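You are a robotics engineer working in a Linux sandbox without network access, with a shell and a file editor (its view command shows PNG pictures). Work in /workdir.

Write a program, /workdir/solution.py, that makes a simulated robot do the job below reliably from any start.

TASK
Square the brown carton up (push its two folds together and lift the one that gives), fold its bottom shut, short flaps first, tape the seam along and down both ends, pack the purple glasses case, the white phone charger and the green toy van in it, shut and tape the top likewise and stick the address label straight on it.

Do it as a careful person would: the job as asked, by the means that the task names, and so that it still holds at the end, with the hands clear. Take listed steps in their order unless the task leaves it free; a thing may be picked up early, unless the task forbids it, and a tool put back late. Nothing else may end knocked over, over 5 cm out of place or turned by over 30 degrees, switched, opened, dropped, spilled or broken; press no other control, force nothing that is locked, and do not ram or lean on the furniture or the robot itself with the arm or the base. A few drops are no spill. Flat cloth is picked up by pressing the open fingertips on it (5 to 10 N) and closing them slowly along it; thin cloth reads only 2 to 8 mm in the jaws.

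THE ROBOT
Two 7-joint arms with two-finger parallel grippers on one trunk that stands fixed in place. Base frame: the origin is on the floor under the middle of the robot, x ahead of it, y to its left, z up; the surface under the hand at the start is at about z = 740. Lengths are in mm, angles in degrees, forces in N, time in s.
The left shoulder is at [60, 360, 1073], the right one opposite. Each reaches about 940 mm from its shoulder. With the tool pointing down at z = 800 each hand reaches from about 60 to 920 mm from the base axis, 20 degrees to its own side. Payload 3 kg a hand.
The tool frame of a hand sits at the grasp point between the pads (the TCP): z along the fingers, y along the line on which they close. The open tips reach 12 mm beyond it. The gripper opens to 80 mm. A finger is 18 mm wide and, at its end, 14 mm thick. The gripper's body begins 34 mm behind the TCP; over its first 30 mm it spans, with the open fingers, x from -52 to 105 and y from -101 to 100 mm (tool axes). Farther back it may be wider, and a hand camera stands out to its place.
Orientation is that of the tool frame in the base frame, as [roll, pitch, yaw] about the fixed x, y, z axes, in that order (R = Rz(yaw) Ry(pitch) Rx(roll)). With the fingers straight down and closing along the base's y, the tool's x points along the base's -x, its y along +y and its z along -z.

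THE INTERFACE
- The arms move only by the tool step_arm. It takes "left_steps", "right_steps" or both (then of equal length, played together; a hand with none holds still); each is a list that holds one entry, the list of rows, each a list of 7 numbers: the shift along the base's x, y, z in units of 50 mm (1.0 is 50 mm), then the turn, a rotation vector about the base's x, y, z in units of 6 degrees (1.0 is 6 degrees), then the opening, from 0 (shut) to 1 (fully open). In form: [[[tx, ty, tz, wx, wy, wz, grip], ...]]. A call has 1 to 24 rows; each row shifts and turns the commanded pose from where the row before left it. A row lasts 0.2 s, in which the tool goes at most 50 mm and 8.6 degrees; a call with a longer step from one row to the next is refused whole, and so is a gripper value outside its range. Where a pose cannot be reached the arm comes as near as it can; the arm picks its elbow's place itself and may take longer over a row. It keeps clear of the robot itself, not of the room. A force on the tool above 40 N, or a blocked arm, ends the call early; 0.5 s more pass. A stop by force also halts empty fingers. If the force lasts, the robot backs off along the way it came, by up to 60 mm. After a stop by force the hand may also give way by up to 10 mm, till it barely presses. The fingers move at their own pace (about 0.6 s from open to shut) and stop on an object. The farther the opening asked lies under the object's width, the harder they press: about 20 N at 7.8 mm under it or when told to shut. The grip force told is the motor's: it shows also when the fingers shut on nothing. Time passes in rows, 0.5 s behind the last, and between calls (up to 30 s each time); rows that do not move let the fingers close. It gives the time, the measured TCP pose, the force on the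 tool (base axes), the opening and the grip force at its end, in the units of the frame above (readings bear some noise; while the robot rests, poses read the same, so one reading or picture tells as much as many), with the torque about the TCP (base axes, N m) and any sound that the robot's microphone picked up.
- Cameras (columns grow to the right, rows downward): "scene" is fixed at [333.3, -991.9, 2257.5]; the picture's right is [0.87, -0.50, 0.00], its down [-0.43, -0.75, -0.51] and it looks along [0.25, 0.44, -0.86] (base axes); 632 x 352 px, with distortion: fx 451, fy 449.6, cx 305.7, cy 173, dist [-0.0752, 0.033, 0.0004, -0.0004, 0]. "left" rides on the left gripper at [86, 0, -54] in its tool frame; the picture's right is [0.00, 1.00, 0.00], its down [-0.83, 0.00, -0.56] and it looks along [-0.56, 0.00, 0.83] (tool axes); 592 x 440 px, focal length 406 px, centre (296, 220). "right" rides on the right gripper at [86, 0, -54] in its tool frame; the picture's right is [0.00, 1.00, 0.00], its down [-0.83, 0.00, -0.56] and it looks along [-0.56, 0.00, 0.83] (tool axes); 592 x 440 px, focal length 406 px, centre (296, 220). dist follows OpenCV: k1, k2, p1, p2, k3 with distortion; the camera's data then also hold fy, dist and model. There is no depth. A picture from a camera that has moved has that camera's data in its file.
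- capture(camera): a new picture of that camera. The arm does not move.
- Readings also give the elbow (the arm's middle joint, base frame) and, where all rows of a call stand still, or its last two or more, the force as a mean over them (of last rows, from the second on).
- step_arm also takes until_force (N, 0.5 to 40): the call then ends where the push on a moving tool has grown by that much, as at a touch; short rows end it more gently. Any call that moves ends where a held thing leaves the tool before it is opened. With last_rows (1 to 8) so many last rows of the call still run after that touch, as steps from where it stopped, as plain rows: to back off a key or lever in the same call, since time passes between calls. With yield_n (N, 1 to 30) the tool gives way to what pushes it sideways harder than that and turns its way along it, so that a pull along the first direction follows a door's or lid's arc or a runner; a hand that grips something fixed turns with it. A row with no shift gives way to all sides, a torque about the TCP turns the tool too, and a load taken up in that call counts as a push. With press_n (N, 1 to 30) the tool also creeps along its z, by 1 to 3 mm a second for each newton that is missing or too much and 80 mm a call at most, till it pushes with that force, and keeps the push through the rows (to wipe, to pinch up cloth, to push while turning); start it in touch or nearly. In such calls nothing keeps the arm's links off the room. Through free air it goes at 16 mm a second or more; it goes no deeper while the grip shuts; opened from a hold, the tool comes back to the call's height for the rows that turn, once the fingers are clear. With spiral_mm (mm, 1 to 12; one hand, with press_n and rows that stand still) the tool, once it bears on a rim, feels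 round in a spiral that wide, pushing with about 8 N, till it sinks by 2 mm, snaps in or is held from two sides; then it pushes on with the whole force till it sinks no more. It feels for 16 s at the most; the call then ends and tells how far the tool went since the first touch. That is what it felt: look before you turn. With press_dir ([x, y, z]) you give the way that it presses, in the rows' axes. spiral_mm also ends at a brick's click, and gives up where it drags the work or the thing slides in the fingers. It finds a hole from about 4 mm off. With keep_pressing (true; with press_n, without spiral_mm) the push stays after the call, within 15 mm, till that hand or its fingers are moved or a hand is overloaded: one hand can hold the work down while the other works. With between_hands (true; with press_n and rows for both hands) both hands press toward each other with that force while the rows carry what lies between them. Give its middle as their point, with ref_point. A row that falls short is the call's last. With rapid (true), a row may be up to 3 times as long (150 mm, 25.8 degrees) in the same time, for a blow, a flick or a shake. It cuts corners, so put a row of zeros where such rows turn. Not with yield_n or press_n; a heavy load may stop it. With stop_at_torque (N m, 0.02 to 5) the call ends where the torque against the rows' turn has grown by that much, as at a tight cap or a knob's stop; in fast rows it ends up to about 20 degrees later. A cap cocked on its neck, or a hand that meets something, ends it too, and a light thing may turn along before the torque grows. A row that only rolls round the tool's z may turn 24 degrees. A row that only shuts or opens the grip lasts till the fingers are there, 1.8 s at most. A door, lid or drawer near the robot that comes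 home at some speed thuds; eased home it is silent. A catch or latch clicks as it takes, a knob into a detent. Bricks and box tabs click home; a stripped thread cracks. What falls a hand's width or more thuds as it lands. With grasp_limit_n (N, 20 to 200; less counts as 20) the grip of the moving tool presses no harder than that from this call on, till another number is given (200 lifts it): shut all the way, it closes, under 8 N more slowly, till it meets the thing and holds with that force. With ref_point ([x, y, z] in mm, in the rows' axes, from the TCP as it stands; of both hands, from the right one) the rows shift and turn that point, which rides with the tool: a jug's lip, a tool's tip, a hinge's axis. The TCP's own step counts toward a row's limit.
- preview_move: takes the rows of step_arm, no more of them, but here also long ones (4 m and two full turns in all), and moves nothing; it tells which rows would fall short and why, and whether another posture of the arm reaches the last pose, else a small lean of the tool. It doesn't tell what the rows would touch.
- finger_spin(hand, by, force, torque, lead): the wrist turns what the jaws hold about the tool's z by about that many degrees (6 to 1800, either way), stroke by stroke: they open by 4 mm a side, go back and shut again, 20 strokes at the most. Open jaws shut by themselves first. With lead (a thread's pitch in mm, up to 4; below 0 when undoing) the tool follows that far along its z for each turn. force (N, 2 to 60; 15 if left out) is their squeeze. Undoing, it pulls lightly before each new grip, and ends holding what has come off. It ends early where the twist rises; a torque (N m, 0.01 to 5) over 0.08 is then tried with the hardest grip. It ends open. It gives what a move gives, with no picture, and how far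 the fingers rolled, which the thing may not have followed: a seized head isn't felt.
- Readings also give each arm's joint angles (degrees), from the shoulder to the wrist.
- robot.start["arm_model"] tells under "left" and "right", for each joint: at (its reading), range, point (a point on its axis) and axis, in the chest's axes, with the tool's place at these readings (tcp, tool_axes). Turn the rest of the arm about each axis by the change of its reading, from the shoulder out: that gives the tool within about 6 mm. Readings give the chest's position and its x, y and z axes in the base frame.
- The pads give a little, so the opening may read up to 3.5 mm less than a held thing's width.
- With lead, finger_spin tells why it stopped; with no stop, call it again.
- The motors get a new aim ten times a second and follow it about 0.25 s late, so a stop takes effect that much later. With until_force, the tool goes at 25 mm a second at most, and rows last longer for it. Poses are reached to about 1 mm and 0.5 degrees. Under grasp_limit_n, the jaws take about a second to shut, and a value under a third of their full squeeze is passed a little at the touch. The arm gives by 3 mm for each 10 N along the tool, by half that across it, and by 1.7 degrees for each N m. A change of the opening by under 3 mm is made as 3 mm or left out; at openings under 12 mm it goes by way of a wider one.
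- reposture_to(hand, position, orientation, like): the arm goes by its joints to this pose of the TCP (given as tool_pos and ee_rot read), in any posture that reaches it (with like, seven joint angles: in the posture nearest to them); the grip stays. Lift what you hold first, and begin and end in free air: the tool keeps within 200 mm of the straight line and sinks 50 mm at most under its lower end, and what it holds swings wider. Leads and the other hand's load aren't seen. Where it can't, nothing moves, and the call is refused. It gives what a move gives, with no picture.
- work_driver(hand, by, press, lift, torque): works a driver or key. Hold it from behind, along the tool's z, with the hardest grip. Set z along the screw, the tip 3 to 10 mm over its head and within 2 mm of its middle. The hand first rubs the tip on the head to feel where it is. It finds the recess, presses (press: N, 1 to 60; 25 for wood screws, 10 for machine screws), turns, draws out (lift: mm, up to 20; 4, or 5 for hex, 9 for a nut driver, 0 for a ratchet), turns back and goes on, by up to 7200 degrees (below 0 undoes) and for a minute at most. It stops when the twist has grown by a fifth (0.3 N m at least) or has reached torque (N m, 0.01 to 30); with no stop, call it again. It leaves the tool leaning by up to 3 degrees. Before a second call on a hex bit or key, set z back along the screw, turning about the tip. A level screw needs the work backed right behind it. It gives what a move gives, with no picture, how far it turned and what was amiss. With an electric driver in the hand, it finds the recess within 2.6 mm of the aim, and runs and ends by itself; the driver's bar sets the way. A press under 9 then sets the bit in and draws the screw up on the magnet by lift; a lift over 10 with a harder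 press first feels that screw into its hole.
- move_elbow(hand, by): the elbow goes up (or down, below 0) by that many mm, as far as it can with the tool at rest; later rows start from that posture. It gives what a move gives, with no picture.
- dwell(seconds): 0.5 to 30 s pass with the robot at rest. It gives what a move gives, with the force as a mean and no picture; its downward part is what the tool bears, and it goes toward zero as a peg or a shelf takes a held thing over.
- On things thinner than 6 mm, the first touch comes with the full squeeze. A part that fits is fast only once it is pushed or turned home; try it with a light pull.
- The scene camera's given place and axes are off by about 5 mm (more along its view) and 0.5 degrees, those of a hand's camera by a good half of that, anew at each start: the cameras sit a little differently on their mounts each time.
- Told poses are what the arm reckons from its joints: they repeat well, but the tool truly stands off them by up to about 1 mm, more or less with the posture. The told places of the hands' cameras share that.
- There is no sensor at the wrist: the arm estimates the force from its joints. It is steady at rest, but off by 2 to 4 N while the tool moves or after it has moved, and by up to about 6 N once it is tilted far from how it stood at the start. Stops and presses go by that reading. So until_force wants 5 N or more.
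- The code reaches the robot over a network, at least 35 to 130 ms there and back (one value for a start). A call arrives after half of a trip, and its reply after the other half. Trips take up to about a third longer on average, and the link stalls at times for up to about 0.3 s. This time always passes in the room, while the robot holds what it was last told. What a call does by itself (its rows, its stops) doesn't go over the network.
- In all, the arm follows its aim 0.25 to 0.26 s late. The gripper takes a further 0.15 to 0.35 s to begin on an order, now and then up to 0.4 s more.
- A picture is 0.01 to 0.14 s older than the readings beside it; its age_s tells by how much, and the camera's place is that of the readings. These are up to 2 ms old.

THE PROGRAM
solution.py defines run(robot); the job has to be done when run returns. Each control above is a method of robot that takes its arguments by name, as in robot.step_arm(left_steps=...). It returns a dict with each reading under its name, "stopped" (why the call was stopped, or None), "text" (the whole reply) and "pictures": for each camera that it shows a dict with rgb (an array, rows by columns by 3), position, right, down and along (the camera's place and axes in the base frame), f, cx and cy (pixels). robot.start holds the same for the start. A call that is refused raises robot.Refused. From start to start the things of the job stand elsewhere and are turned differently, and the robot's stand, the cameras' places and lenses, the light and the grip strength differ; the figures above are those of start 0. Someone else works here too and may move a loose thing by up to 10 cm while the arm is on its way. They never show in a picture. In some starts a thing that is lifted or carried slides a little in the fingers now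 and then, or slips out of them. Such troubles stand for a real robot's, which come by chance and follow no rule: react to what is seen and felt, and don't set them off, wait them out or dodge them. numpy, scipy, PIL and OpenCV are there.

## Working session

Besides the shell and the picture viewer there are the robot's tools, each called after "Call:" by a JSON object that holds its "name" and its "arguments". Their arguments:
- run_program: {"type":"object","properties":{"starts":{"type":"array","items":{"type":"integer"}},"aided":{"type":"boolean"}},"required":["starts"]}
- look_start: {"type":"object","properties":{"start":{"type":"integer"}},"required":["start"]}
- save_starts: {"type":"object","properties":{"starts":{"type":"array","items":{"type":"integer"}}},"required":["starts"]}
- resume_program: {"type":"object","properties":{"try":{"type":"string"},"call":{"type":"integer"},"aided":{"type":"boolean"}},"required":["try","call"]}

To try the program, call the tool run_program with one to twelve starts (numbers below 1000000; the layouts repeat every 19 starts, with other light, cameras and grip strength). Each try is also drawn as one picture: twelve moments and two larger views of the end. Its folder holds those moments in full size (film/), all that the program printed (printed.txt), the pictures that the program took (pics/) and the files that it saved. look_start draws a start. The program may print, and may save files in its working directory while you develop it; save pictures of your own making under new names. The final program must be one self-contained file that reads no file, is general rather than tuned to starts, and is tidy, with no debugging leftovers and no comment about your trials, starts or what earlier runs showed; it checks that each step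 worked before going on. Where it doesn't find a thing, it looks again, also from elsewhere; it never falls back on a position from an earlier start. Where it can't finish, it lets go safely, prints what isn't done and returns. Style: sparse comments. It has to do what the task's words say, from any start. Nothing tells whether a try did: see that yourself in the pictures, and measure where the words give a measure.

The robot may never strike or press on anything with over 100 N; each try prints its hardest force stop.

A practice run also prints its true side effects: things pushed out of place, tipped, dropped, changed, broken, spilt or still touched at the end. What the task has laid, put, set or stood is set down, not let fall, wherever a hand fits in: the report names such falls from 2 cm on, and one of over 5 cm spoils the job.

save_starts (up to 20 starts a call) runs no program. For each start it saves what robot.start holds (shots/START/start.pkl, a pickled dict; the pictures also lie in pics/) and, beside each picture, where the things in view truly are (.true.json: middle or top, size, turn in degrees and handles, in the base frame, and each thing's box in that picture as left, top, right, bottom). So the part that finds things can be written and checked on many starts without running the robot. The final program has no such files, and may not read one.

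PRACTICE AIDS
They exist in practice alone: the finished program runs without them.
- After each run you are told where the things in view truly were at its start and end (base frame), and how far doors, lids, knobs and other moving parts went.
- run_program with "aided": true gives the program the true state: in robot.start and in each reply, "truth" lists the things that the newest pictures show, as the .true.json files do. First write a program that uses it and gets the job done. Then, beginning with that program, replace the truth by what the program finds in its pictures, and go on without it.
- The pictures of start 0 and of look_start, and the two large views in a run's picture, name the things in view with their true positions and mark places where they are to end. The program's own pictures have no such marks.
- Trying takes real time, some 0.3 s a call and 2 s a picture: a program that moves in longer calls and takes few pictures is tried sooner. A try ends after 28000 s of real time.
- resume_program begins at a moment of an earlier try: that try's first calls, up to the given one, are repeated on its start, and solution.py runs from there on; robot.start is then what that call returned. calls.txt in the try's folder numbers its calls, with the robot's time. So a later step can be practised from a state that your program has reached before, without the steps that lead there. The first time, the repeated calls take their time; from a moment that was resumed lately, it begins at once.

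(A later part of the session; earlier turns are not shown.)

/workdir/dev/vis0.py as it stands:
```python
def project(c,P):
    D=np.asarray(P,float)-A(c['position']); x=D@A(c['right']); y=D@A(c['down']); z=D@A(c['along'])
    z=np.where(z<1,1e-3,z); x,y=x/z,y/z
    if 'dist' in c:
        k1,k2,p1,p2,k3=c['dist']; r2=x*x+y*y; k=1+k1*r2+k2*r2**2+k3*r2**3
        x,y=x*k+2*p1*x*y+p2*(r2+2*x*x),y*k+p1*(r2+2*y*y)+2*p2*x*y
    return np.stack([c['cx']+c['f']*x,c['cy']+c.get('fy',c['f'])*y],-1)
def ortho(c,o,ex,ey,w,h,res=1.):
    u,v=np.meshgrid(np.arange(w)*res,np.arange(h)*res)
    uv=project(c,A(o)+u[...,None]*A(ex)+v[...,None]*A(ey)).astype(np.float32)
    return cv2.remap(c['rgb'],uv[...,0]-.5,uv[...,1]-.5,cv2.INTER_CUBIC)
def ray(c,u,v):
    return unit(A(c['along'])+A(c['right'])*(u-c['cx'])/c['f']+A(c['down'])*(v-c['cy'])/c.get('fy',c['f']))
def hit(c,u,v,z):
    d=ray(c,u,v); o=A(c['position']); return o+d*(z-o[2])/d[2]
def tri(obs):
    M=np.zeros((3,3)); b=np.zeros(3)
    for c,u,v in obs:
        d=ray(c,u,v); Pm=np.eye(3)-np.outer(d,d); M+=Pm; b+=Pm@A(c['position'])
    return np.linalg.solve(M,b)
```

```bash
cd /workdir; cat dev/x_tails.py dev/x_hug.py; ls runs; dev/lg '040*' tape_bottom | cut -c1-220
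```

```text
def peek(job, target, d, dist=230, h='right'):
    d = unit(d); cam = vec(target) - dist * d; right = unit(np.cross(d, Z)); dn = np.cross(d, right)
    for s in (1, -1):
        C = np.column_stack([s * right, s * dn, d]); R = C @ np.column_stack([(0, 1, 0), unit((-.83, 0, -.56)), unit((-.56, 0, .83))]).T
        if R[2, 2] < -.5 and s == 1 or s == -1: break
    p = cam - R @ vec(86, 0, -54); job.arms.travel(h, p, R, 80, 1100); job.robot.capture(camera=h)
_tb = Job.tape_bottom
def tape_bottom(self):
    _tb(self); c = at(self.pose['carton'], HIGH_RIM)
    peek(self, c + vec(-123, 0, -20), (.6, .25, -.75), 260)
    self.arms.travel('right', c + vec(0, -250, 230), down(-Y, 5), 80, 1150)
Job.tape_bottom = tape_bottom
_st = Job.spread_top
def spread_top(self):
    c = at(self.pose['carton'], TABLE)
    peek(self, c + vec(-123, 0, 30), (.6, .15, -.75), 330)
    self.arms.travel('right', c + vec(-30, -250, 400), down(-Y, 5), 80, 1100)
    _st(self)
Job.spread_top = spread_top

def turn_over(self):
    a = self.arms
    middle, G = vec(642.4, -129.7, 0), rot(Z, .6)
    a.travel('left', vec(600, 60, 1100), down(Y), 80)
    a.travel('right', vec(780, -200, 1010), down(level(-25)), 80, 1100); self.robot.capture(camera='right')
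    def hug(centre, roll, lean, squeeze=5, gap=80):
        camera, corner, poses = G @ rot(Y, roll) @ -Z, -9 if lean > 0 else 9, []
        for s in (1, -1):
            out = s * G @ Y
            R = frame(camera * sin(lean) - out * cos(lean), camera)
            contact = centre + (HALF_SHORT + BOARD / 2 - squeeze) * out + corner * camera
            poses.append((contact - R @ vec(corner, 0, 12), R, gap))
        return poses
    def z():
        T = DBG['truth']; return [T[k]['pivot'] for k in T if 'bottom flap' in k][:1]
    start = at(middle, TABLE + 110)
    a.travel('right', vec(700, -300, 1100), down(-Y), 80, 1100)
    a.both([[(p + 230 * Z, down(SIDE[h] * Y, -25)) for h, (p, _, _) in zip(HANDS, hug(start, 0, 35, -70))], hug(start + 60 * Z, 0, 35, -45), hug(start, 0, 35, -15)])
    for h, roll, lean, sq in ((110, 0, 35, 5), (110, 0, 35, 12), (135, 0, 20, 8), (150, 0, 0, 8), (140, 90, 0, 8)):
        log('VARIANT', h, roll, lean, sq)
        c = at(middle, TABLE + h)
        a.both([hug(c, roll, lean, -15)])
        a.both([hug(c, roll, lean, sq)], step=5)
        a.both([hug(c + 20 * Z, roll, lean, sq)], step=4)
        a.both([hug(c + 20 * Z, roll, lean, sq)] * 8, step=4)
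        a.both([hug(c + 12 * Z, roll, lean, sq), hug(c + 12 * Z, roll, lean, -15)], step=4)
    raise Trouble('end')
Job.turn_over = turn_over
002_start9
003_start9
004_start9
005_start9
006_start2
007_start2
008_start2
009_start2
010_start2
011_start2
012_start2
013_start2
014_start2
015_start9
016_start9
017_start9
018_start9
019_start9
020_start9
021_start9
022_start9
023_start9
024_start9
025_start9
026_start9
027_start9
028_start9
029_start9
030_start9
031_start9
032_start9
033_start9
034_start9
035_start19
035_start22
035_start26
035_start32
035_start33
035_start35
036_start11
036_start12
036_start5
037_start11
037_start12
037_start5
038_start13
038_start17
038_start9
039_start16
039_start17
039_start9
040_start9
041_start9
# 040_start9
== tape_bottom
82 t182 look_from:42 L 611,20,1167 F-1,-1,0 g80 R 609,-281,1168 F2,1,3 g80 |bbf53 fbf46 lbf89 lw88 @640,-130,927 bf0 
   see carton 0.94 [ 640.4 -129.7   -0.3   54.3   46.2] true |bbf53 fbf46 lbf89 lw88 rbf89 @640,-130,927 bf0 0.1s
85 t185 tape:407 L 561,-128,1027 F-2,-2,-2 g80 R 610,-410,1168 F0,-1,1 g80 |bbf53 fbf46 lbf89 lw88 rbf89 @640,-130,927 bf0 
86 t188 tape:408 L 562,-129,941 F-1,-1,14 g79 |bbf90 fbf90 lbf90 lw88 rbf90 @640,-131,927 bf0 
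87 t191 look_from:42 R 702,-620,940 F2,0,2 g80 |bbf90 fbf90 lbf90 lw88 rbf90 @640,-131,927 bf0 
   see tape gun 0.92 [ 779.6 -581.     9.6] true ([749.0, -596.0, 769.0], 10.0, 0) 0.0s
89 t193 take_gun:375 R 711,-620,829 F2,-1,1 g50 |bbf90 fbf90 lbf90 lw88 rbf90 @640,-131,927 bf0 
90 t196 take_gun:376 R 711,-620,770 F1,-1,2 g50 |bbf90 fbf90 lbf90 lw88 rbf90 @640,-131,927 bf0 
91 t198 take_gun:377 R 712,-620,770 F1,-1,2 g22 |bbf90 fbf90 lbf90 lw88 rbf90 @640,-130,927 bf0 
92 t200 take_gun:380 R 711,-621,900 F0,1,-3 g22 |bbf90 fbf90 lbf90 lw88 rbf90 @640,-130,927 bf0 
93 t206 tape:412 R 844,-201,1070 F4,-1,-5 g22 |bbf90 fbf90 lbf90 lw88 rbf90 @640,-131,927 bf0 
94 t207 tape:412 R 844,-131,1051 F4,-1,-5 g22 |bbf90 fbf90 lbf90 lw88 rbf90 @640,-131,927 bf0 
95 t209 tape:415 R 828,-131,1049 F5,1,-4 g22 |bbf90 fbf90 lbf90 lw88 rbf90 @640,-131,927 bf0 
96 t213 tape:416 R 809,-130,1122 F4,0,-5 g22 |bbf90 fbf90 lbf90 lw88 rbf90 @640,-131,927 bf0 
97 t216 tape:417 R 762,-130,1126 F5,-1,2 g22 |bbf90 fbf90 lbf90 lw88 rbf90 @640,-131,927 bf0 heard: rip
98 t218 tape:418 R 718,-130,1127 F5,-1,5 g22 |bbf90 fbf90 lbf90 lw88 rbf90 @640,-131,927 bf0 heard: rip
99 t224 tape:423 L 642,-65,947 F-3,-2,-2 g80 |bbf90 fbf90 lbf90 lw88 rbf90 @640,-130,927 bf0 
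100 t225 tape:425 L 642,-65,943 F-5,0,12 g80 |bbf90 fbf90 lbf90 lw88 rbf90 @640,-131,927 bf0 
101 t230 tape:426 R 539,-131,1080 F5,0,2 g22 |bbf90 fbf90 lbf90 lw88 rbf90 @640,-131,927 bf0 heard: rip
102 t232 tape:426 R 504,-131,1061 F5,-1,1 g22 |bbf90 fbf90 lbf90 lw88 rbf90 @640,-131,927 bf0 heard: rip
103 t235 tape:427 R 386,-130,1061 F3,-1,1 g22 |bbf90 fbf90 lbf90 lw88 rbf90 @640,-131,927 bf0 heard: rip, rip
104 t240 tape:428 R 339,-131,1007 F3,0,-5 g22 |bbf90 fbf90 lbf90 lw88 rbf90 @640,-131,927 bf0 
105 t242 tape:430 R 343,-130,971 F0,-2,-5 g22 |bbf90 fbf90 lbf90 lw88 rbf90 @642,-130,927 bf1 heard: rip, rip
106 t245 tape:432 R 379,-130,1017 F0,0,-5 g22 |bbf90 fbf90 lbf90 lw88 rbf90 @643,-130,927 bf1 
107 t247 tape:432 R 412,-131,1044 F0,0,-5 g22 |bbf90 fbf90 lbf90 lw88 rbf90 @643,-130,927 bf1 heard: snap
108 t249 tape:437 R 370,-131,1040 F3,-2,-6 g22 |bbf90 fbf90 lbf90 lw88 rbf90 @643,-130,927 bf1 
109 t252 tape:438 R 334,-391,1109 F4,-2,-5 g22 |bbf90 fbf90 lbf90 lw88 rbf90 @642,-130,927 bf1 
110 t256 return_gun:389 R 710,-621,898 F1,0,-3 g22 |bbf90 fbf90 lbf90 lw88 rbf90 @642,-130,927 bf1 
111 t257 lower:98 R 710,-622,780 F0,-1,-2 g22 |bbf90 fbf90 lbf90 lw88 rbf90 @642,-130,927 bf1 
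112 t259 lower:99 R 711,-622,770 F1,1,-2 g22 |bbf90 fbf90 lbf90 lw88 rbf90 @642,-130,927 bf1 TOUCH
113 t262 release:130 R 709,-623,899 F0,0,0 g50 |bbf90 fbf90 lbf90 lw88 rbf90 @642,-130,927 bf1 
114 t264 tape:440 L 644,-15,992 F-2,-2,-3 g80 |bbf90 fbf90 lbf90 lw88 rbf90 @642,-130,927 bf1 
115 t268 peek:729 R 444,-158,1056 F1,-1,2 g80 |bbf90 fbf90 lbf90 lw88 rbf90 @642,-130,927 bf1 
117 t271 tape_bottom:734 R 640,-378,1153 F1,1,2 g80 |bbf90 fbf90 lbf90 lw88 rbf90 @642,-130,927 bf1 
== done tape_bottom call 118 site [ 640. -130.    0.] edge 535
```

```bash
cd /workdir; ls runs/040_start9 runs/040_start9/film runs/041_start9 runs/033_start9 runs/034_start9; cat dev/mm.py; cat dev/off.py | head -60; cat runs/040_start9/v088r.json | head -c 3000
```

```text
runs/033_start9:
a0.json
a0.png
a1.json
a1.png
a2.json
a2.png
calls.txt
film
film.png
log.txt
pics
printed.txt
solution.py

runs/034_start9:
a3.json
a3.png
a4.json
a4.png
a5.json
a5.png
calls.txt
film
film.png
log.txt
pics
printed.txt
solution.py

runs/040_start9:
calls.txt
film
film.png
log.txt
pics
printed.txt
solution.py
st_tape_bottom.pkl
v083l.json
v083l.png
v084r.json
v084r.png
v088r.json
v088r.png
v116r.json
v116r.png
v118s.json
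v118s.png
v120l.json
v120l.png
v121r.json
v121r.png
v127s.json
v127s.png
v128l.json
v128l.png
v129r.json
v129r.png

runs/040_start9/film:
00_0s.png
01_19s.png
02_37s.png
03_58s.png
04_79s.png
05_98s.png
06_130s.png
07_165s.png
08_191s.png
09_231s.png
10_271s.png
11_289s.png

runs/041_start9:
calls.txt
film
film.png
log.txt
pics
printed.txt
solution.py
v121r.json
v121r.png
v149s.json
v149s.png
v150l.json
v150l.png
v151r.json
v151r.png
import sys,glob,os
from PIL import Image,ImageDraw
# usage: mm.py cols scale glob...
os.path.exists("/workdir/pics/m.png") and os.remove("/workdir/pics/m.png")
cols=int(sys.argv[1]); sc=float(sys.argv[2]); fs=[]
for n in sys.argv[3:]: fs+=sorted(glob.glob(f'/workdir/runs/{n}.png'))
ims=[Image.open(f).convert('RGB') for f in fs]
w=int(max(i.width for i in ims)*sc); h=int(max(i.height for i in ims)*sc)
M=Image.new('RGB',(w*cols,h*((len(ims)+cols-1)//cols)))
for j,(f,im) in enumerate(zip(fs,ims)):
    im=im.resize((int(im.width*sc),int(im.height*sc)),Image.LANCZOS); ImageDraw.Draw(im).text((3,3),f[14:-4].replace('start',''),fill=(255,255,0))
    M.paste(im,(w*(j%cols),h*(j//cols)))
M.save('/workdir/pics/m.png'); print(len(ims),M.size)
import pickle,sys
exec(open('/workdir/dev/lib0.py').read()); exec(open('/workdir/dev/kin.py').read())
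S=pickle.load(open('/workdir/shots/9/start.pkl','rb'))
ARM={h:Arm(S,h) for h in('left','right')}
def best(h,p,R,n=12,seed=0):
    a=ARM[h]; rng=np.random.default_rng(seed); out=[]
    for i in range(n):
        q0=a.at if i==0 else np.clip(a.at+rng.normal(0,1,7)*A(40,30,40,30,70,50,80),a.lo,a.hi)
        q,e=a.ik(A(p),R,q0,center=20)
        if e<2: out.append((a.margin(q),q))
    return sorted(out,key=lambda x:-x[0])
exec(open('/workdir/dev/vis0.py').read())
import glob
def rundir(n): return sorted(glob.glob('/workdir/runs/*'))[-1] if n=='last' else glob.glob(f'/workdir/runs/{n:03d}_*')[0]
def load(n,name):
    d=rundir(n); c=json.load(open(f'{d}/{name}.json')); c['rgb']=cv2.imread(f'{d}/{name}.png')[...,::-1].copy(); return c
def show(im): cv2.imwrite('/workdir/pics/m.png',np.ascontiguousarray(im[...,::-1]))
def grid(im,x0,y0,res,step=10):
    im=im.copy()
    for x in range(int(np.ceil(x0/step))*step,int(x0+im.shape[1]*res),step):
        u=int((x-x0)/res); cv2.line(im,(u,0),(u,8),(255,255,0),1)
        if x%(2*step)==0: cv2.putText(im,str(x),(u-10,20),0,.35,(255,255,0),1)
        for y in range(int(np.ceil(y0/step))*step,int(y0+im.shape[0]*res),step): cv2.circle(im,(u,int((y-y0)/res)),1,(255,255,0),-1)
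    for y in range(int(np.ceil(y0/step))*step,int(y0+im.shape[0]*res),step):
        if y%(2*step)==0: cv2.putText(im,str(y),(0,int((y-y0)/res)+4),0,.35,(255,255,0),1)
    return im
import builtins; print=builtins.print
def track(h,poses,q0=None,verbose=True,center=6):
    a=ARM[h]; q=a.at if q0 is None else A(q0); p,R=a.fk(q); out=[]
    for P,Q in poses:
        rv=Rot.from_matrix(Q@R.T).as_rotvec(); n=int(max(np.linalg.norm(P-p)/40,np.degrees(np.linalg.norm(rv))/8))+1
        for i in range(1,n+1):
            q,e=a.ik(p+(P-p)*i/n,Rot.from_rotvec(rv*i/n).as_matrix()@R,q,it=12,center=center)
        q,e=a.ik(A(P),Q,q,it=20)
        p,R=A(P),Q; out.append((q,e))
        if verbose: print(h[0],A(P),np.round(q).astype(int),'err %.0f margin %.0f'%(e,a.margin(q)))
    return out
{"position": [616.6, -635.5, 992.8], "right": [-0.1765, 0.9843, 0.0038], "down": [0.8149, 0.1439, 0.5616], "along": [0.5522, 0.1023, -0.8274], "f": 406.1, "cx": 296.0, "cy": 220.0, "age_s": 0.018, "truth": {"brown carton": {"name": "brown carton", "centre": [637.0, -218.0, 876.0], "size": [240.0, 101.0, 4.0], "yaw": 0.0, "tilt": 90, "foot_top_z": [826.0, 927.0]}, "purple glasses case": {"name": "purple glasses case", "centre": [785.0, 259.0, 758.0], "size": [150.0, 54.0, 36.0], "yaw": -45.0, "tilt": 0, "foot_top_z": [740.0, 776.0]}, "address label": {"name": "address label", "centre": [875.0, 55.0, 815.0], "size": [76.0, 114.0, 0.0], "yaw": -90.0, "tilt": 0, "foot_top_z": [814.0, 816.0]}, "brown carton left bottom flap": {"name": "brown carton left bottom flap", "centre": [561.0, -133.0, 923.0], "handles": [[597.0, -106.0, 923.0]], "moves": "turns", "axis": [0.04, 1.0, 0.0], "pivot": [518.0, -131.0, 923.0], "now": 89.9, "shut_open": [90.0, 0.0]}, "brown carton left wall": {"name": "brown carton left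 wall", "centre": [518.0, -131.0, 876.0], "moves": "turns", "axis": [0.0, 0.0, 1.0], "pivot": [523.0, -46.0, 876.0], "now": 87.7, "shut_open": [90.0, 0.0]}, "brown carton front bottom flap": {"name": "brown carton front bottom flap", "centre": [636.0, -174.0, 927.0], "handles": [[597.0, -140.0, 927.0]], "moves": "turns", "axis": [-1.0, 0.0, 0.0], "pivot": [637.0, -218.0, 927.0], "now": 89.8, "shut_open": [90.0, 0.0]}, "brown carton back bottom flap": {"name": "brown carton back bottom flap", "centre": [643.0, -87.0, 927.0], "handles": [[682.0, -122.0, 927.0]], "moves": "turns", "axis": [1.0, 0.0, 0.0], "pivot": [643.0, -44.0, 927.0], "now": 90.2, "shut_open": [90.0, 0.0]}, "brown carton back wall": {"name": "brown carton back wall", "centre": [643.0, -44.0, 876.0], "moves": "turns", "axis": [0.0, 0.0, 1.0], "pivot": [763.0, -46.0, 876.0], "now": 92.3, "shut_open": [90.0, 0.0]}, "brown carton right bottom flap": {"name": "brown carton right bottom flap", "centre": [718.0, -129.0, 923.0], "handles": [[683.0, -155.0, 923.0]], "moves": "turns", "axis": [-0.04, -1.0, 0.0], "pivot": [761.0, -131.0, 923.0], "now": 89.9, "shut_open": [90.0, 0.0]}, "brown carton left top flap": {"name": "brown carton left top flap", "centre": [517.0, -131.0, 787.0], "handles": [[516.0, -131.0, 752.0]], "moves": "turns", "axis": [-0.04, -1.0, 0.0], "pivot": [518.0, -131.0, 830.0], "now": -1.2, "shut_open": [90.0, 0.0]}, "red tape gun": {"name": "red tape gun", "centre": [749.0, -596.0, 769.0], "size": [307.0, 125.0, 58.0], "yaw": 10.0, "tilt": 0, "foot_top_z": [740.0, 798.0], "handles": [[660.0, -630.0, 769.0]]}, "brown carton front top flap": {"name": "brown carton front top flap", "centre": [637.0, -216.0, 783.0], "handles": [[637.0, -216.0, 748.0]], "moves": "turns", "axis": [1.0, 0.0, 0.0], "pivot":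 [637.0, -218.0, 826.0], "now": 1.4, "shut_open": [90.0, 0.0]}, "brown carton back top flap": {"name": "brown carton back top flap", "centre": [643.0, -45.0, 783.0], "handles": [[
```

```bash
cd /workdir; python3 dev/mm.py 2 1.3 040_start9/v088r 041_start9/v121r 040_start9/v116r 033_start9/a0; ls runs/040_start9/pics | head -80; cat runs/033_start9/log.txt | tail -40 | cut -c1-200
```

```text
4 (1538, 1144)
105_scene.json
105_scene.png
107_left.json
107_left.png
108_right.json
108_right.png
113_right.json
113_right.png
146_right.json
146_right.png
148_scene.json
148_scene.png
150_left.json
150_left.png
151_right.json
151_right.png
158_scene.json
158_scene.png
159_left.json
159_left.png
160_right.json
160_right.png
near t168.1 L [ 561 -111  942] [ 0.  -1.4  8.3] R [ 846 -110 1050] [ 3.3 -2.  -3.5] bbf=88 fbf=87 ftf=2 lbf=90 rbf=90 W=87.7 f [ 639. -196.  876.] 0.0
    T [-0.4, 0.44, 0.21] 22.1 []
on t169.7 L [ 561 -111  942] [-0.6 -1.   8.2] R [ 832 -110 1048] [ 8.1 -0.1 -4. ] bbf=88 fbf=87 ftf=2 lbf=90 rbf=90 W=87.7 f [ 639. -196.  877.] 0.0
    T [-0.48, -0.09, 0.27] 22.1 []
edge t173.9 L [ 561 -111  942] [-0.1 -0.5  8.2] R [ 811 -109 1121] [ 4.4  1.  -5.3] bbf=88 fbf=87 ftf=2 lbf=90 rbf=90 W=87.7 f [ 639. -196.  876.] 0.0
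    T [0.01, 0.3, 0.25] 22.1 []
   note: ['heard: rip']
over t177.2 L [ 561 -110  940] [ 0.2 -0.9  5.5] R [ 764 -109 1124] [4.4 0.  1.5] bbf=90 fbf=90 lbf=90 rbf=90 W=87.7 f [ 639. -196.  876.] 0.0
    T [-0.01, 0.49, 0.22] 22.1 []
   note: ['heard: rip']
top t179.4 L [ 561 -110  940] [ 0.6 -0.5  5. ] R [ 720 -109 1125] [ 3.5 -0.3  4.2] bbf=90 fbf=90 lbf=90 rbf=90 W=87.7 f [ 639. -195.  876.] 0.0
    T [-0.14, 0.36, 0.0] 22.1 []
side t187.1 L [640 -45 943] [-4.9  0.5 22.3] R [ 720 -109 1125] [ 4.  -2.   4.8] bbf=90 fbf=90 ftf=2 lbf=90 rbf=90 W=87.7 f [ 639. -197.  876.] 0.0
    T [-0.4, 0.64, 0.15] 22.1 []
   note: ['heard: rip, rip']
   note: ['heard: rip']
mid t194.6 L [640 -45 943] [-4.8 -1.  22.4] R [ 505 -109 1060] [ 4.8 -1.   2.3] bbf=90 fbf=90 ftf=3 lbf=90 rbf=90 W=87.7 f [ 639. -198.  876.] 0.0
    T [-0.18, -0.05, 0.21] 22.2 []
   note: ['heard: rip, rip']
end t197.8 L [640 -45 943] [-4.9 -0.5 22.6] R [ 389 -109 1060] [5.2 0.8 1.2] bbf=90 fbf=90 ftf=3 lbf=90 rbf=90 W=87.7 f [ 639. -198.  876.] 0.0
    T [-0.16, -0.32, 0.13] 22.2 []
   note: ['heard: rip']
round t202.0 L [640 -45 943] [-5.2 -0.1 22.9] R [ 346 -109 1012] [ 1.5 -1.2 -6.2] bbf=90 fbf=90 ftf=3 lbf=90 rbf=90 W=87.7 f [ 639. -198.  876.] 0.0
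    T [-0.03, 0.82, 0.19] 22.1 []
down t205.2 L [640 -45 943] [-4.6 -0.6 22.5] R [ 346 -109  942] [ 1.4  0.7 -5.6] bbf=90 fbf=90 ftf=3 lbf=90 rbf=90 W=87.7 f [ 639. -198.  876.] 0.0
    T [-0.24, 0.72, 0.1] 22.1 []
35 t208.7 L [640 -45 943] [-5.3 -0.7 22.9] R [ 380 -109  988] [ 0.1  0.7 -4.8] bbf=90 fbf=90 ftf=3 lbf=90 rbf=90 W=87.7 f [ 639. -198.  876.] 0.0
    T [-0.06, 1.05, -0.04] 22.1 []
50 t211.1 L [642 -45 943] [-0.8 -2.2 21. ] R [ 416 -108 1018] [-5.9 -1.9 -1.4] bbf=90 fbf=90 ftf=2 lbf=90 rbf=90 W=87.7 f [ 643. -197.  876.] 0.0
    T [-0.35, 1.15, 0.04] 22.1 []
58 t212.5 L [644 -43 943] [ 5.1 -2.3 20.7] R [ 435 -107 1031] [-15.1   0.6   9.3] bbf=90 fbf=90 lbf=90 rbf=90 W=87.8 f [ 646. -195.  876.] 1.0
    T [-0.32, 1.06, -0.06] 22.2 []
66 t214.0 L [644 -43 943] [ 6.  -1.6 20.2] R [ 454 -106 1043] [-20.3  -1.7  23.2] bbf=90 fbf=90 lbf=90 rbf=90 W=88.4 f [ 649. -195.  876.] 1.0
    T [-0.36, 1.24, 0.13] 22.7 []
   stopped: stopped in row 4 (right hand): the force on the tool passed its limit at 45 N (the readings are from after the stop); the commande
HALT t215.6 L [645 -43 943] [-0.3 -2.3  1.4] R [ 474 -103 1052] [ 1.4  0.9 -0.9] bbf=90 fbf=91 lbf=98 rbf=94 W=88.9 f [ 652. -196.  876.] 1.0
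```

View /workdir/pics/m.png

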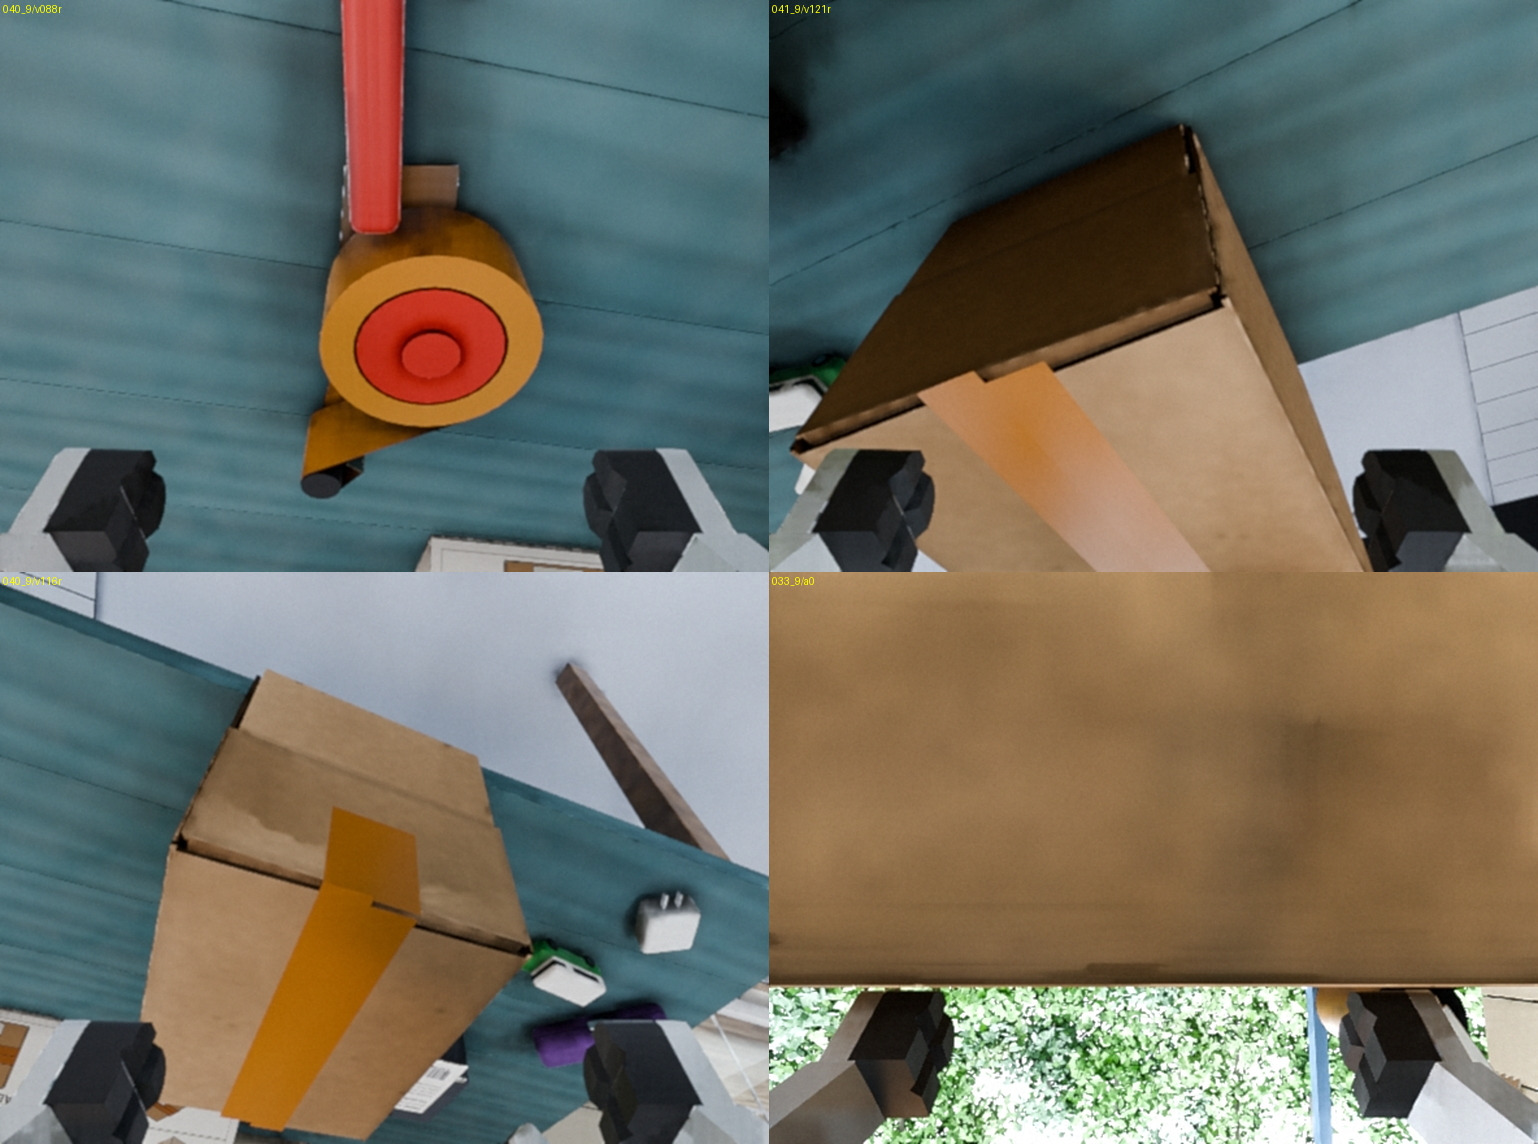

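```bash
cd /workdir; python3 dev/mm.py 3 0.9 033_start9/a1 033_start9/a2 034_start9/a3 034_start9/a4 034_start9/a5 040_start9/v129r; grep -n "def tape" -A40 runs/033_start9/solution.py | head -80
```

```text
6 (1704, 792)
```

View /workdir/pics/m.png

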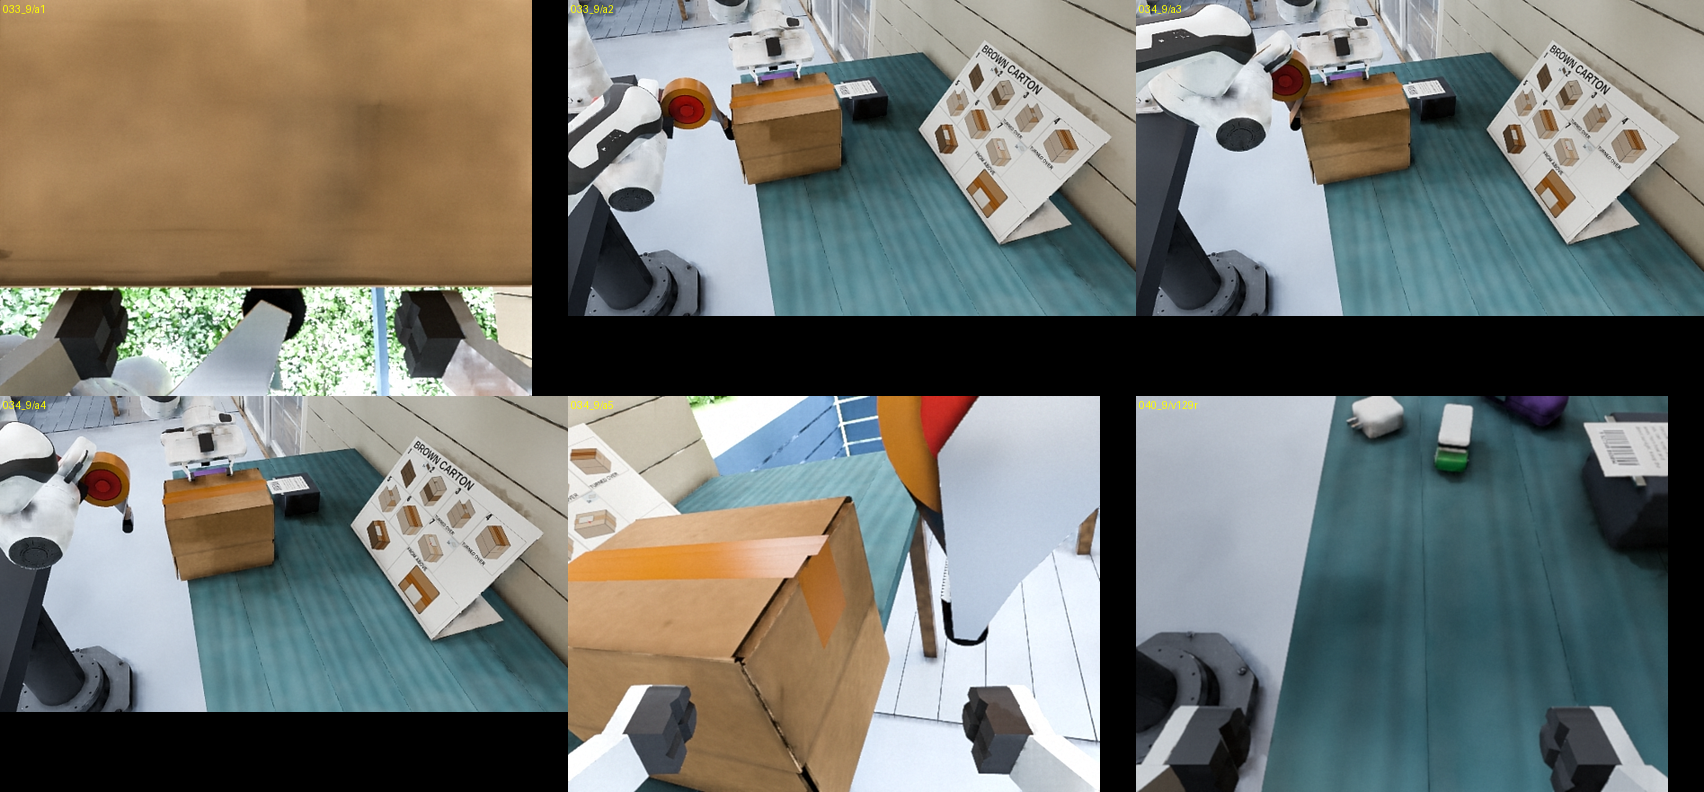

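```bash
cd /workdir; grep -v "^   see" runs/041_start9/log.txt | sed -e 's/ q[-0-9,]*//g' -e 's/|.*@/@/' | cut -c1-150; grep -n "turn_over" runs/040_start9/log.txt | sed -e 's/|.*@/@/' | cut -c1-220; cat dev/kin.py | head -50
```

```text
== turn_over
119 t273 turn_over:727 L 601,61,1099 F-2,0,-1 g80 @642,-130,927 bf1 
120 t276 turn_over:728 R 779,-198,1010 F-0,-0,1 g80 @642,-130,927 bf1 
122 t279 turn_over:740 R 699,-299,1100 F1,-0,1 g80 @642,-130,927 bf1 
123 t281 turn_over:741 L 641,-12,858 F-2,-2,-3 g80 R 642,-246,859 F3,1,1 g80 @642,-130,927 bf1 
VARIANT 110 0 35 5
124 t282 turn_over:745 L 641,-11,857 F-3,-2,-3 g80 R 642,-247,858 F4,1,1 g80 @642,-130,927 bf1 
125 t284 turn_over:746 L 643,-26,857 F-3,7,-3 g80 R 643,-234,858 F4,-11,-1 g80 @642,-130,927 bf1 
126 t285 turn_over:747 L 644,-26,878 F-2,8,-3 g80 R 643,-233,878 F4,-11,-2 g80 @642,-130,927 bf1 
127 t288 turn_over:748 L 644,-26,878 F-1,8,-4 g80 R 643,-233,878 F4,-9,-2 g80 @642,-130,927 bf1 
128 t290 turn_over:749 L 642,-11,870 F-1,-4,-3 g80 R 642,-247,871 F3,1,1 g80 @642,-130,927 bf1 
VARIANT 110 0 35 12
129 t290 turn_over:745 L 641,-11,858 F-1,-2,-2 g80 R 642,-247,858 F3,-0,1 g80 @642,-130,927 bf1 
130 t292 turn_over:746 L 646,-26,857 F-2,19,-2 g80 R 645,-233,859 F4,-21,-0 g80 @642,-130,927 bf1 
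131 t294 turn_over:747 L 646,-26,877 F-1,20,-3 g80 R 645,-234,879 F4,-22,-0 g80 @642,-130,927 bf1 
132 t296 turn_over:748 L 646,-26,877 F-1,20,-3 g80 R 645,-234,879 F4,-22,-0 g80 @642,-130,927 bf1 
133 t299 turn_over:749 L 642,-11,870 F-2,-3,-3 g80 R 642,-247,870 F2,-0,0 g80 @642,-129,927 bf1 
VARIANT 135 0 20 8
134 t300 turn_over:745 L 642,-12,879 F-1,-3,-3 g80 R 642,-246,880 F3,0,-1 g80 @642,-129,927 bf1 
135 t301 turn_over:746 L 645,-26,878 F-2,11,-3 g80 R 643,-233,880 F4,-15,0 g80 @642,-130,927 bf1 
136 t303 turn_over:747 L 644,-26,897 F-2,12,-4 g80 R 644,-233,900 F4,-15,-1 g80 @642,-130,927 bf1 
137 t305 turn_over:748 L 644,-26,897 F-2,11,-4 g80 R 644,-233,900 F4,-15,-1 g80 @642,-130,927 bf1 
138 t308 turn_over:749 L 641,-12,891 F-0,-4,-4 g80 R 642,-247,891 F3,-0,0 g80 @642,-129,927 bf1 
VARIANT 150 0 0 8
139 t309 turn_over:745 L 642,-14,890 F-2,-5,-2 g80 R 642,-245,890 F4,-0,-0 g80 @642,-129,927 bf1 
140 t311 turn_over:746 L 644,-29,890 F-3,11,1 g80 R 644,-231,890 F4,-16,3 g80 @644,-130,927 bf1 
141 t312 turn_over:747 L 644,-29,907 F-3,12,-4 g80 R 644,-231,909 F5,-17,-1 g80 @644,-130,946 bf1 
142 t315 turn_over:748 L 644,-29,907 F-3,12,-4 g80 R 644,-231,909 F5,-17,-1 g80 @644,-130,946 bf1 
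143 t317 turn_over:749 L 642,-15,901 F-1,-5,-4 g80 R 643,-244,902 F2,-1,-0 g80 @644,-130,927 bf1 
VARIANT 140 90 0 8
144 t320 turn_over:745 L 642,-14,880 F-0,-4,-3 g80 R 642,-244,881 F5,-1,0 g80 @644,-130,927 bf1 
145 t322 turn_over:746 L 644,-29,880 F-3,13,-1 g80 R 644,-230,881 F4,-18,1 g80 @646,-130,927 bf0 
146 t323 turn_over:747 L 644,-29,898 F-3,12,-5 g80 R 644,-230,899 F6,-16,-2 g80 @646,-130,945 bf0 
147 t325 turn_over:748 L 644,-29,898 F-3,12,-4 g80 R 644,-230,899 F5,-17,-2 g80 @646,-130,945 bf0 
148 t328 turn_over:749 L 642,-15,892 F-3,-5,-4 g80 R 642,-243,892 F5,0,0 g80 @640,-129,927 bf-1 
FAILED end
37:== turn_over
40:122 t277 turn_over:470 L 641,-12,857 F-3,-3,-2 g80 q-14,49,46,106,50,25,-119 R 643,-247,858 F3,0,0 g80 q-30,36,31,114,50,51,-132 @642,-130,927 bf1 
41:123 t278 turn_over:472 L 644,-26,857 F-2,8,-2 g80 q-12,50,46,104,49,25,-118 R 643,-233,858 F3,-9,0 g80 q-29,36,32,114,50,50,-132 @642,-130,927 bf1 
42:124 t284 turn_over:480 L 643,-30,944 F-2,5,-0 g80 q-23,54,52,104,77,49,-49 R 641,-230,944 F5,-11,-0 g80 q-35,39,30,110,70,81,-47 @612,-130,927 bf1 
43:125 t288 turn_over:480 L 642,-28,949 F-1,5,-4 g80 q-11,38,42,106,67,39,55 R 638,-232,950 F4,-7,1 g80 q-24,26,23,115,63,68,46 @558,-130,970 bf0 
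44:126 t289 turn_over:482 L 642,-28,939 F-2,-2,-3 g80 q-11,40,42,105,67,39,54 R 639,-232,939 F4,0,0 g80 q-24,28,23,114,63,67,45 |  stopped in row 2 (left hand): the force on the tool passed its limit at 40 N (the reading
class Arm:
    """Kinematics from robot.start['arm_model']."""
    def __init__(s,start,h):
        m=start['arm_model'][h]
        C=A(start['chest axes']).T; c=A(start['chest position'])
        s.at=A(m['at']); s.lo,s.hi=A(m['range']).T
        s.pt=A(m['point'])@C.T+c; s.ax=np.array([unit(a) for a in A(m['axis'])@C.T])
        s.tcp=C@A(m['tcp'])+c; s.R0=Rot.from_matrix(C@A(m['tool_axes']).T).as_matrix()
    def fk(s,q,full=False):
        R=np.eye(3); t=np.zeros(3); P=[]; W=[]
        Rs=Rot.from_rotvec(s.ax*np.radians(q-s.at)[:,None]).as_matrix()
        for p,a,Ri in zip(s.pt,s.ax,Rs):
            P.append(R@p+t); W.append(R@a)
            t=t+R@(p-Ri@p); R=R@Ri
        p=R@s.tcp+t; R=R@s.R0
        return (p,R,np.array(P),np.array(W)) if full else (p,R)
    def ik(s,p,R,q0,it=60,center=0.0):
        q=A(q0).copy()
        for i in range(it):
            pp,RR,P,W=s.fk(q,True)
            e=np.r_[(p-pp)/300,Rot.from_matrix(R@RR.T).as_rotvec()]
            err=np.linalg.norm(e)
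            if err<1e-3 and (center==0 or i>it//2): break
            J=np.vstack([np.cross(W,pp-P).T/300,W.T])
            free=np.ones(7)
            for _ in range(3):
                Jf=J*free; Ji=Jf.T@np.linalg.inv(Jf@Jf.T+1e-3*np.eye(6))
                dq=np.degrees(Ji@(e*min(1,.4/max(err,1e-9))))
                if center and i<it*.7:
                    u=(q-(s.lo+s.hi)/2)/((s.hi-s.lo)/2)
                    dq+=(np.eye(7)-Ji@Jf)@(-center*u**5*free)
                bad=((q+dq<s.lo)|(q+dq>s.hi))&(free>0)
                if not bad.any(): break
                free[bad]=0
            q=np.clip(q+dq,s.lo,s.hi)
        return q,err*300
    def margin(s,q): return np.minimum(q-s.lo,s.hi-q).min()
```

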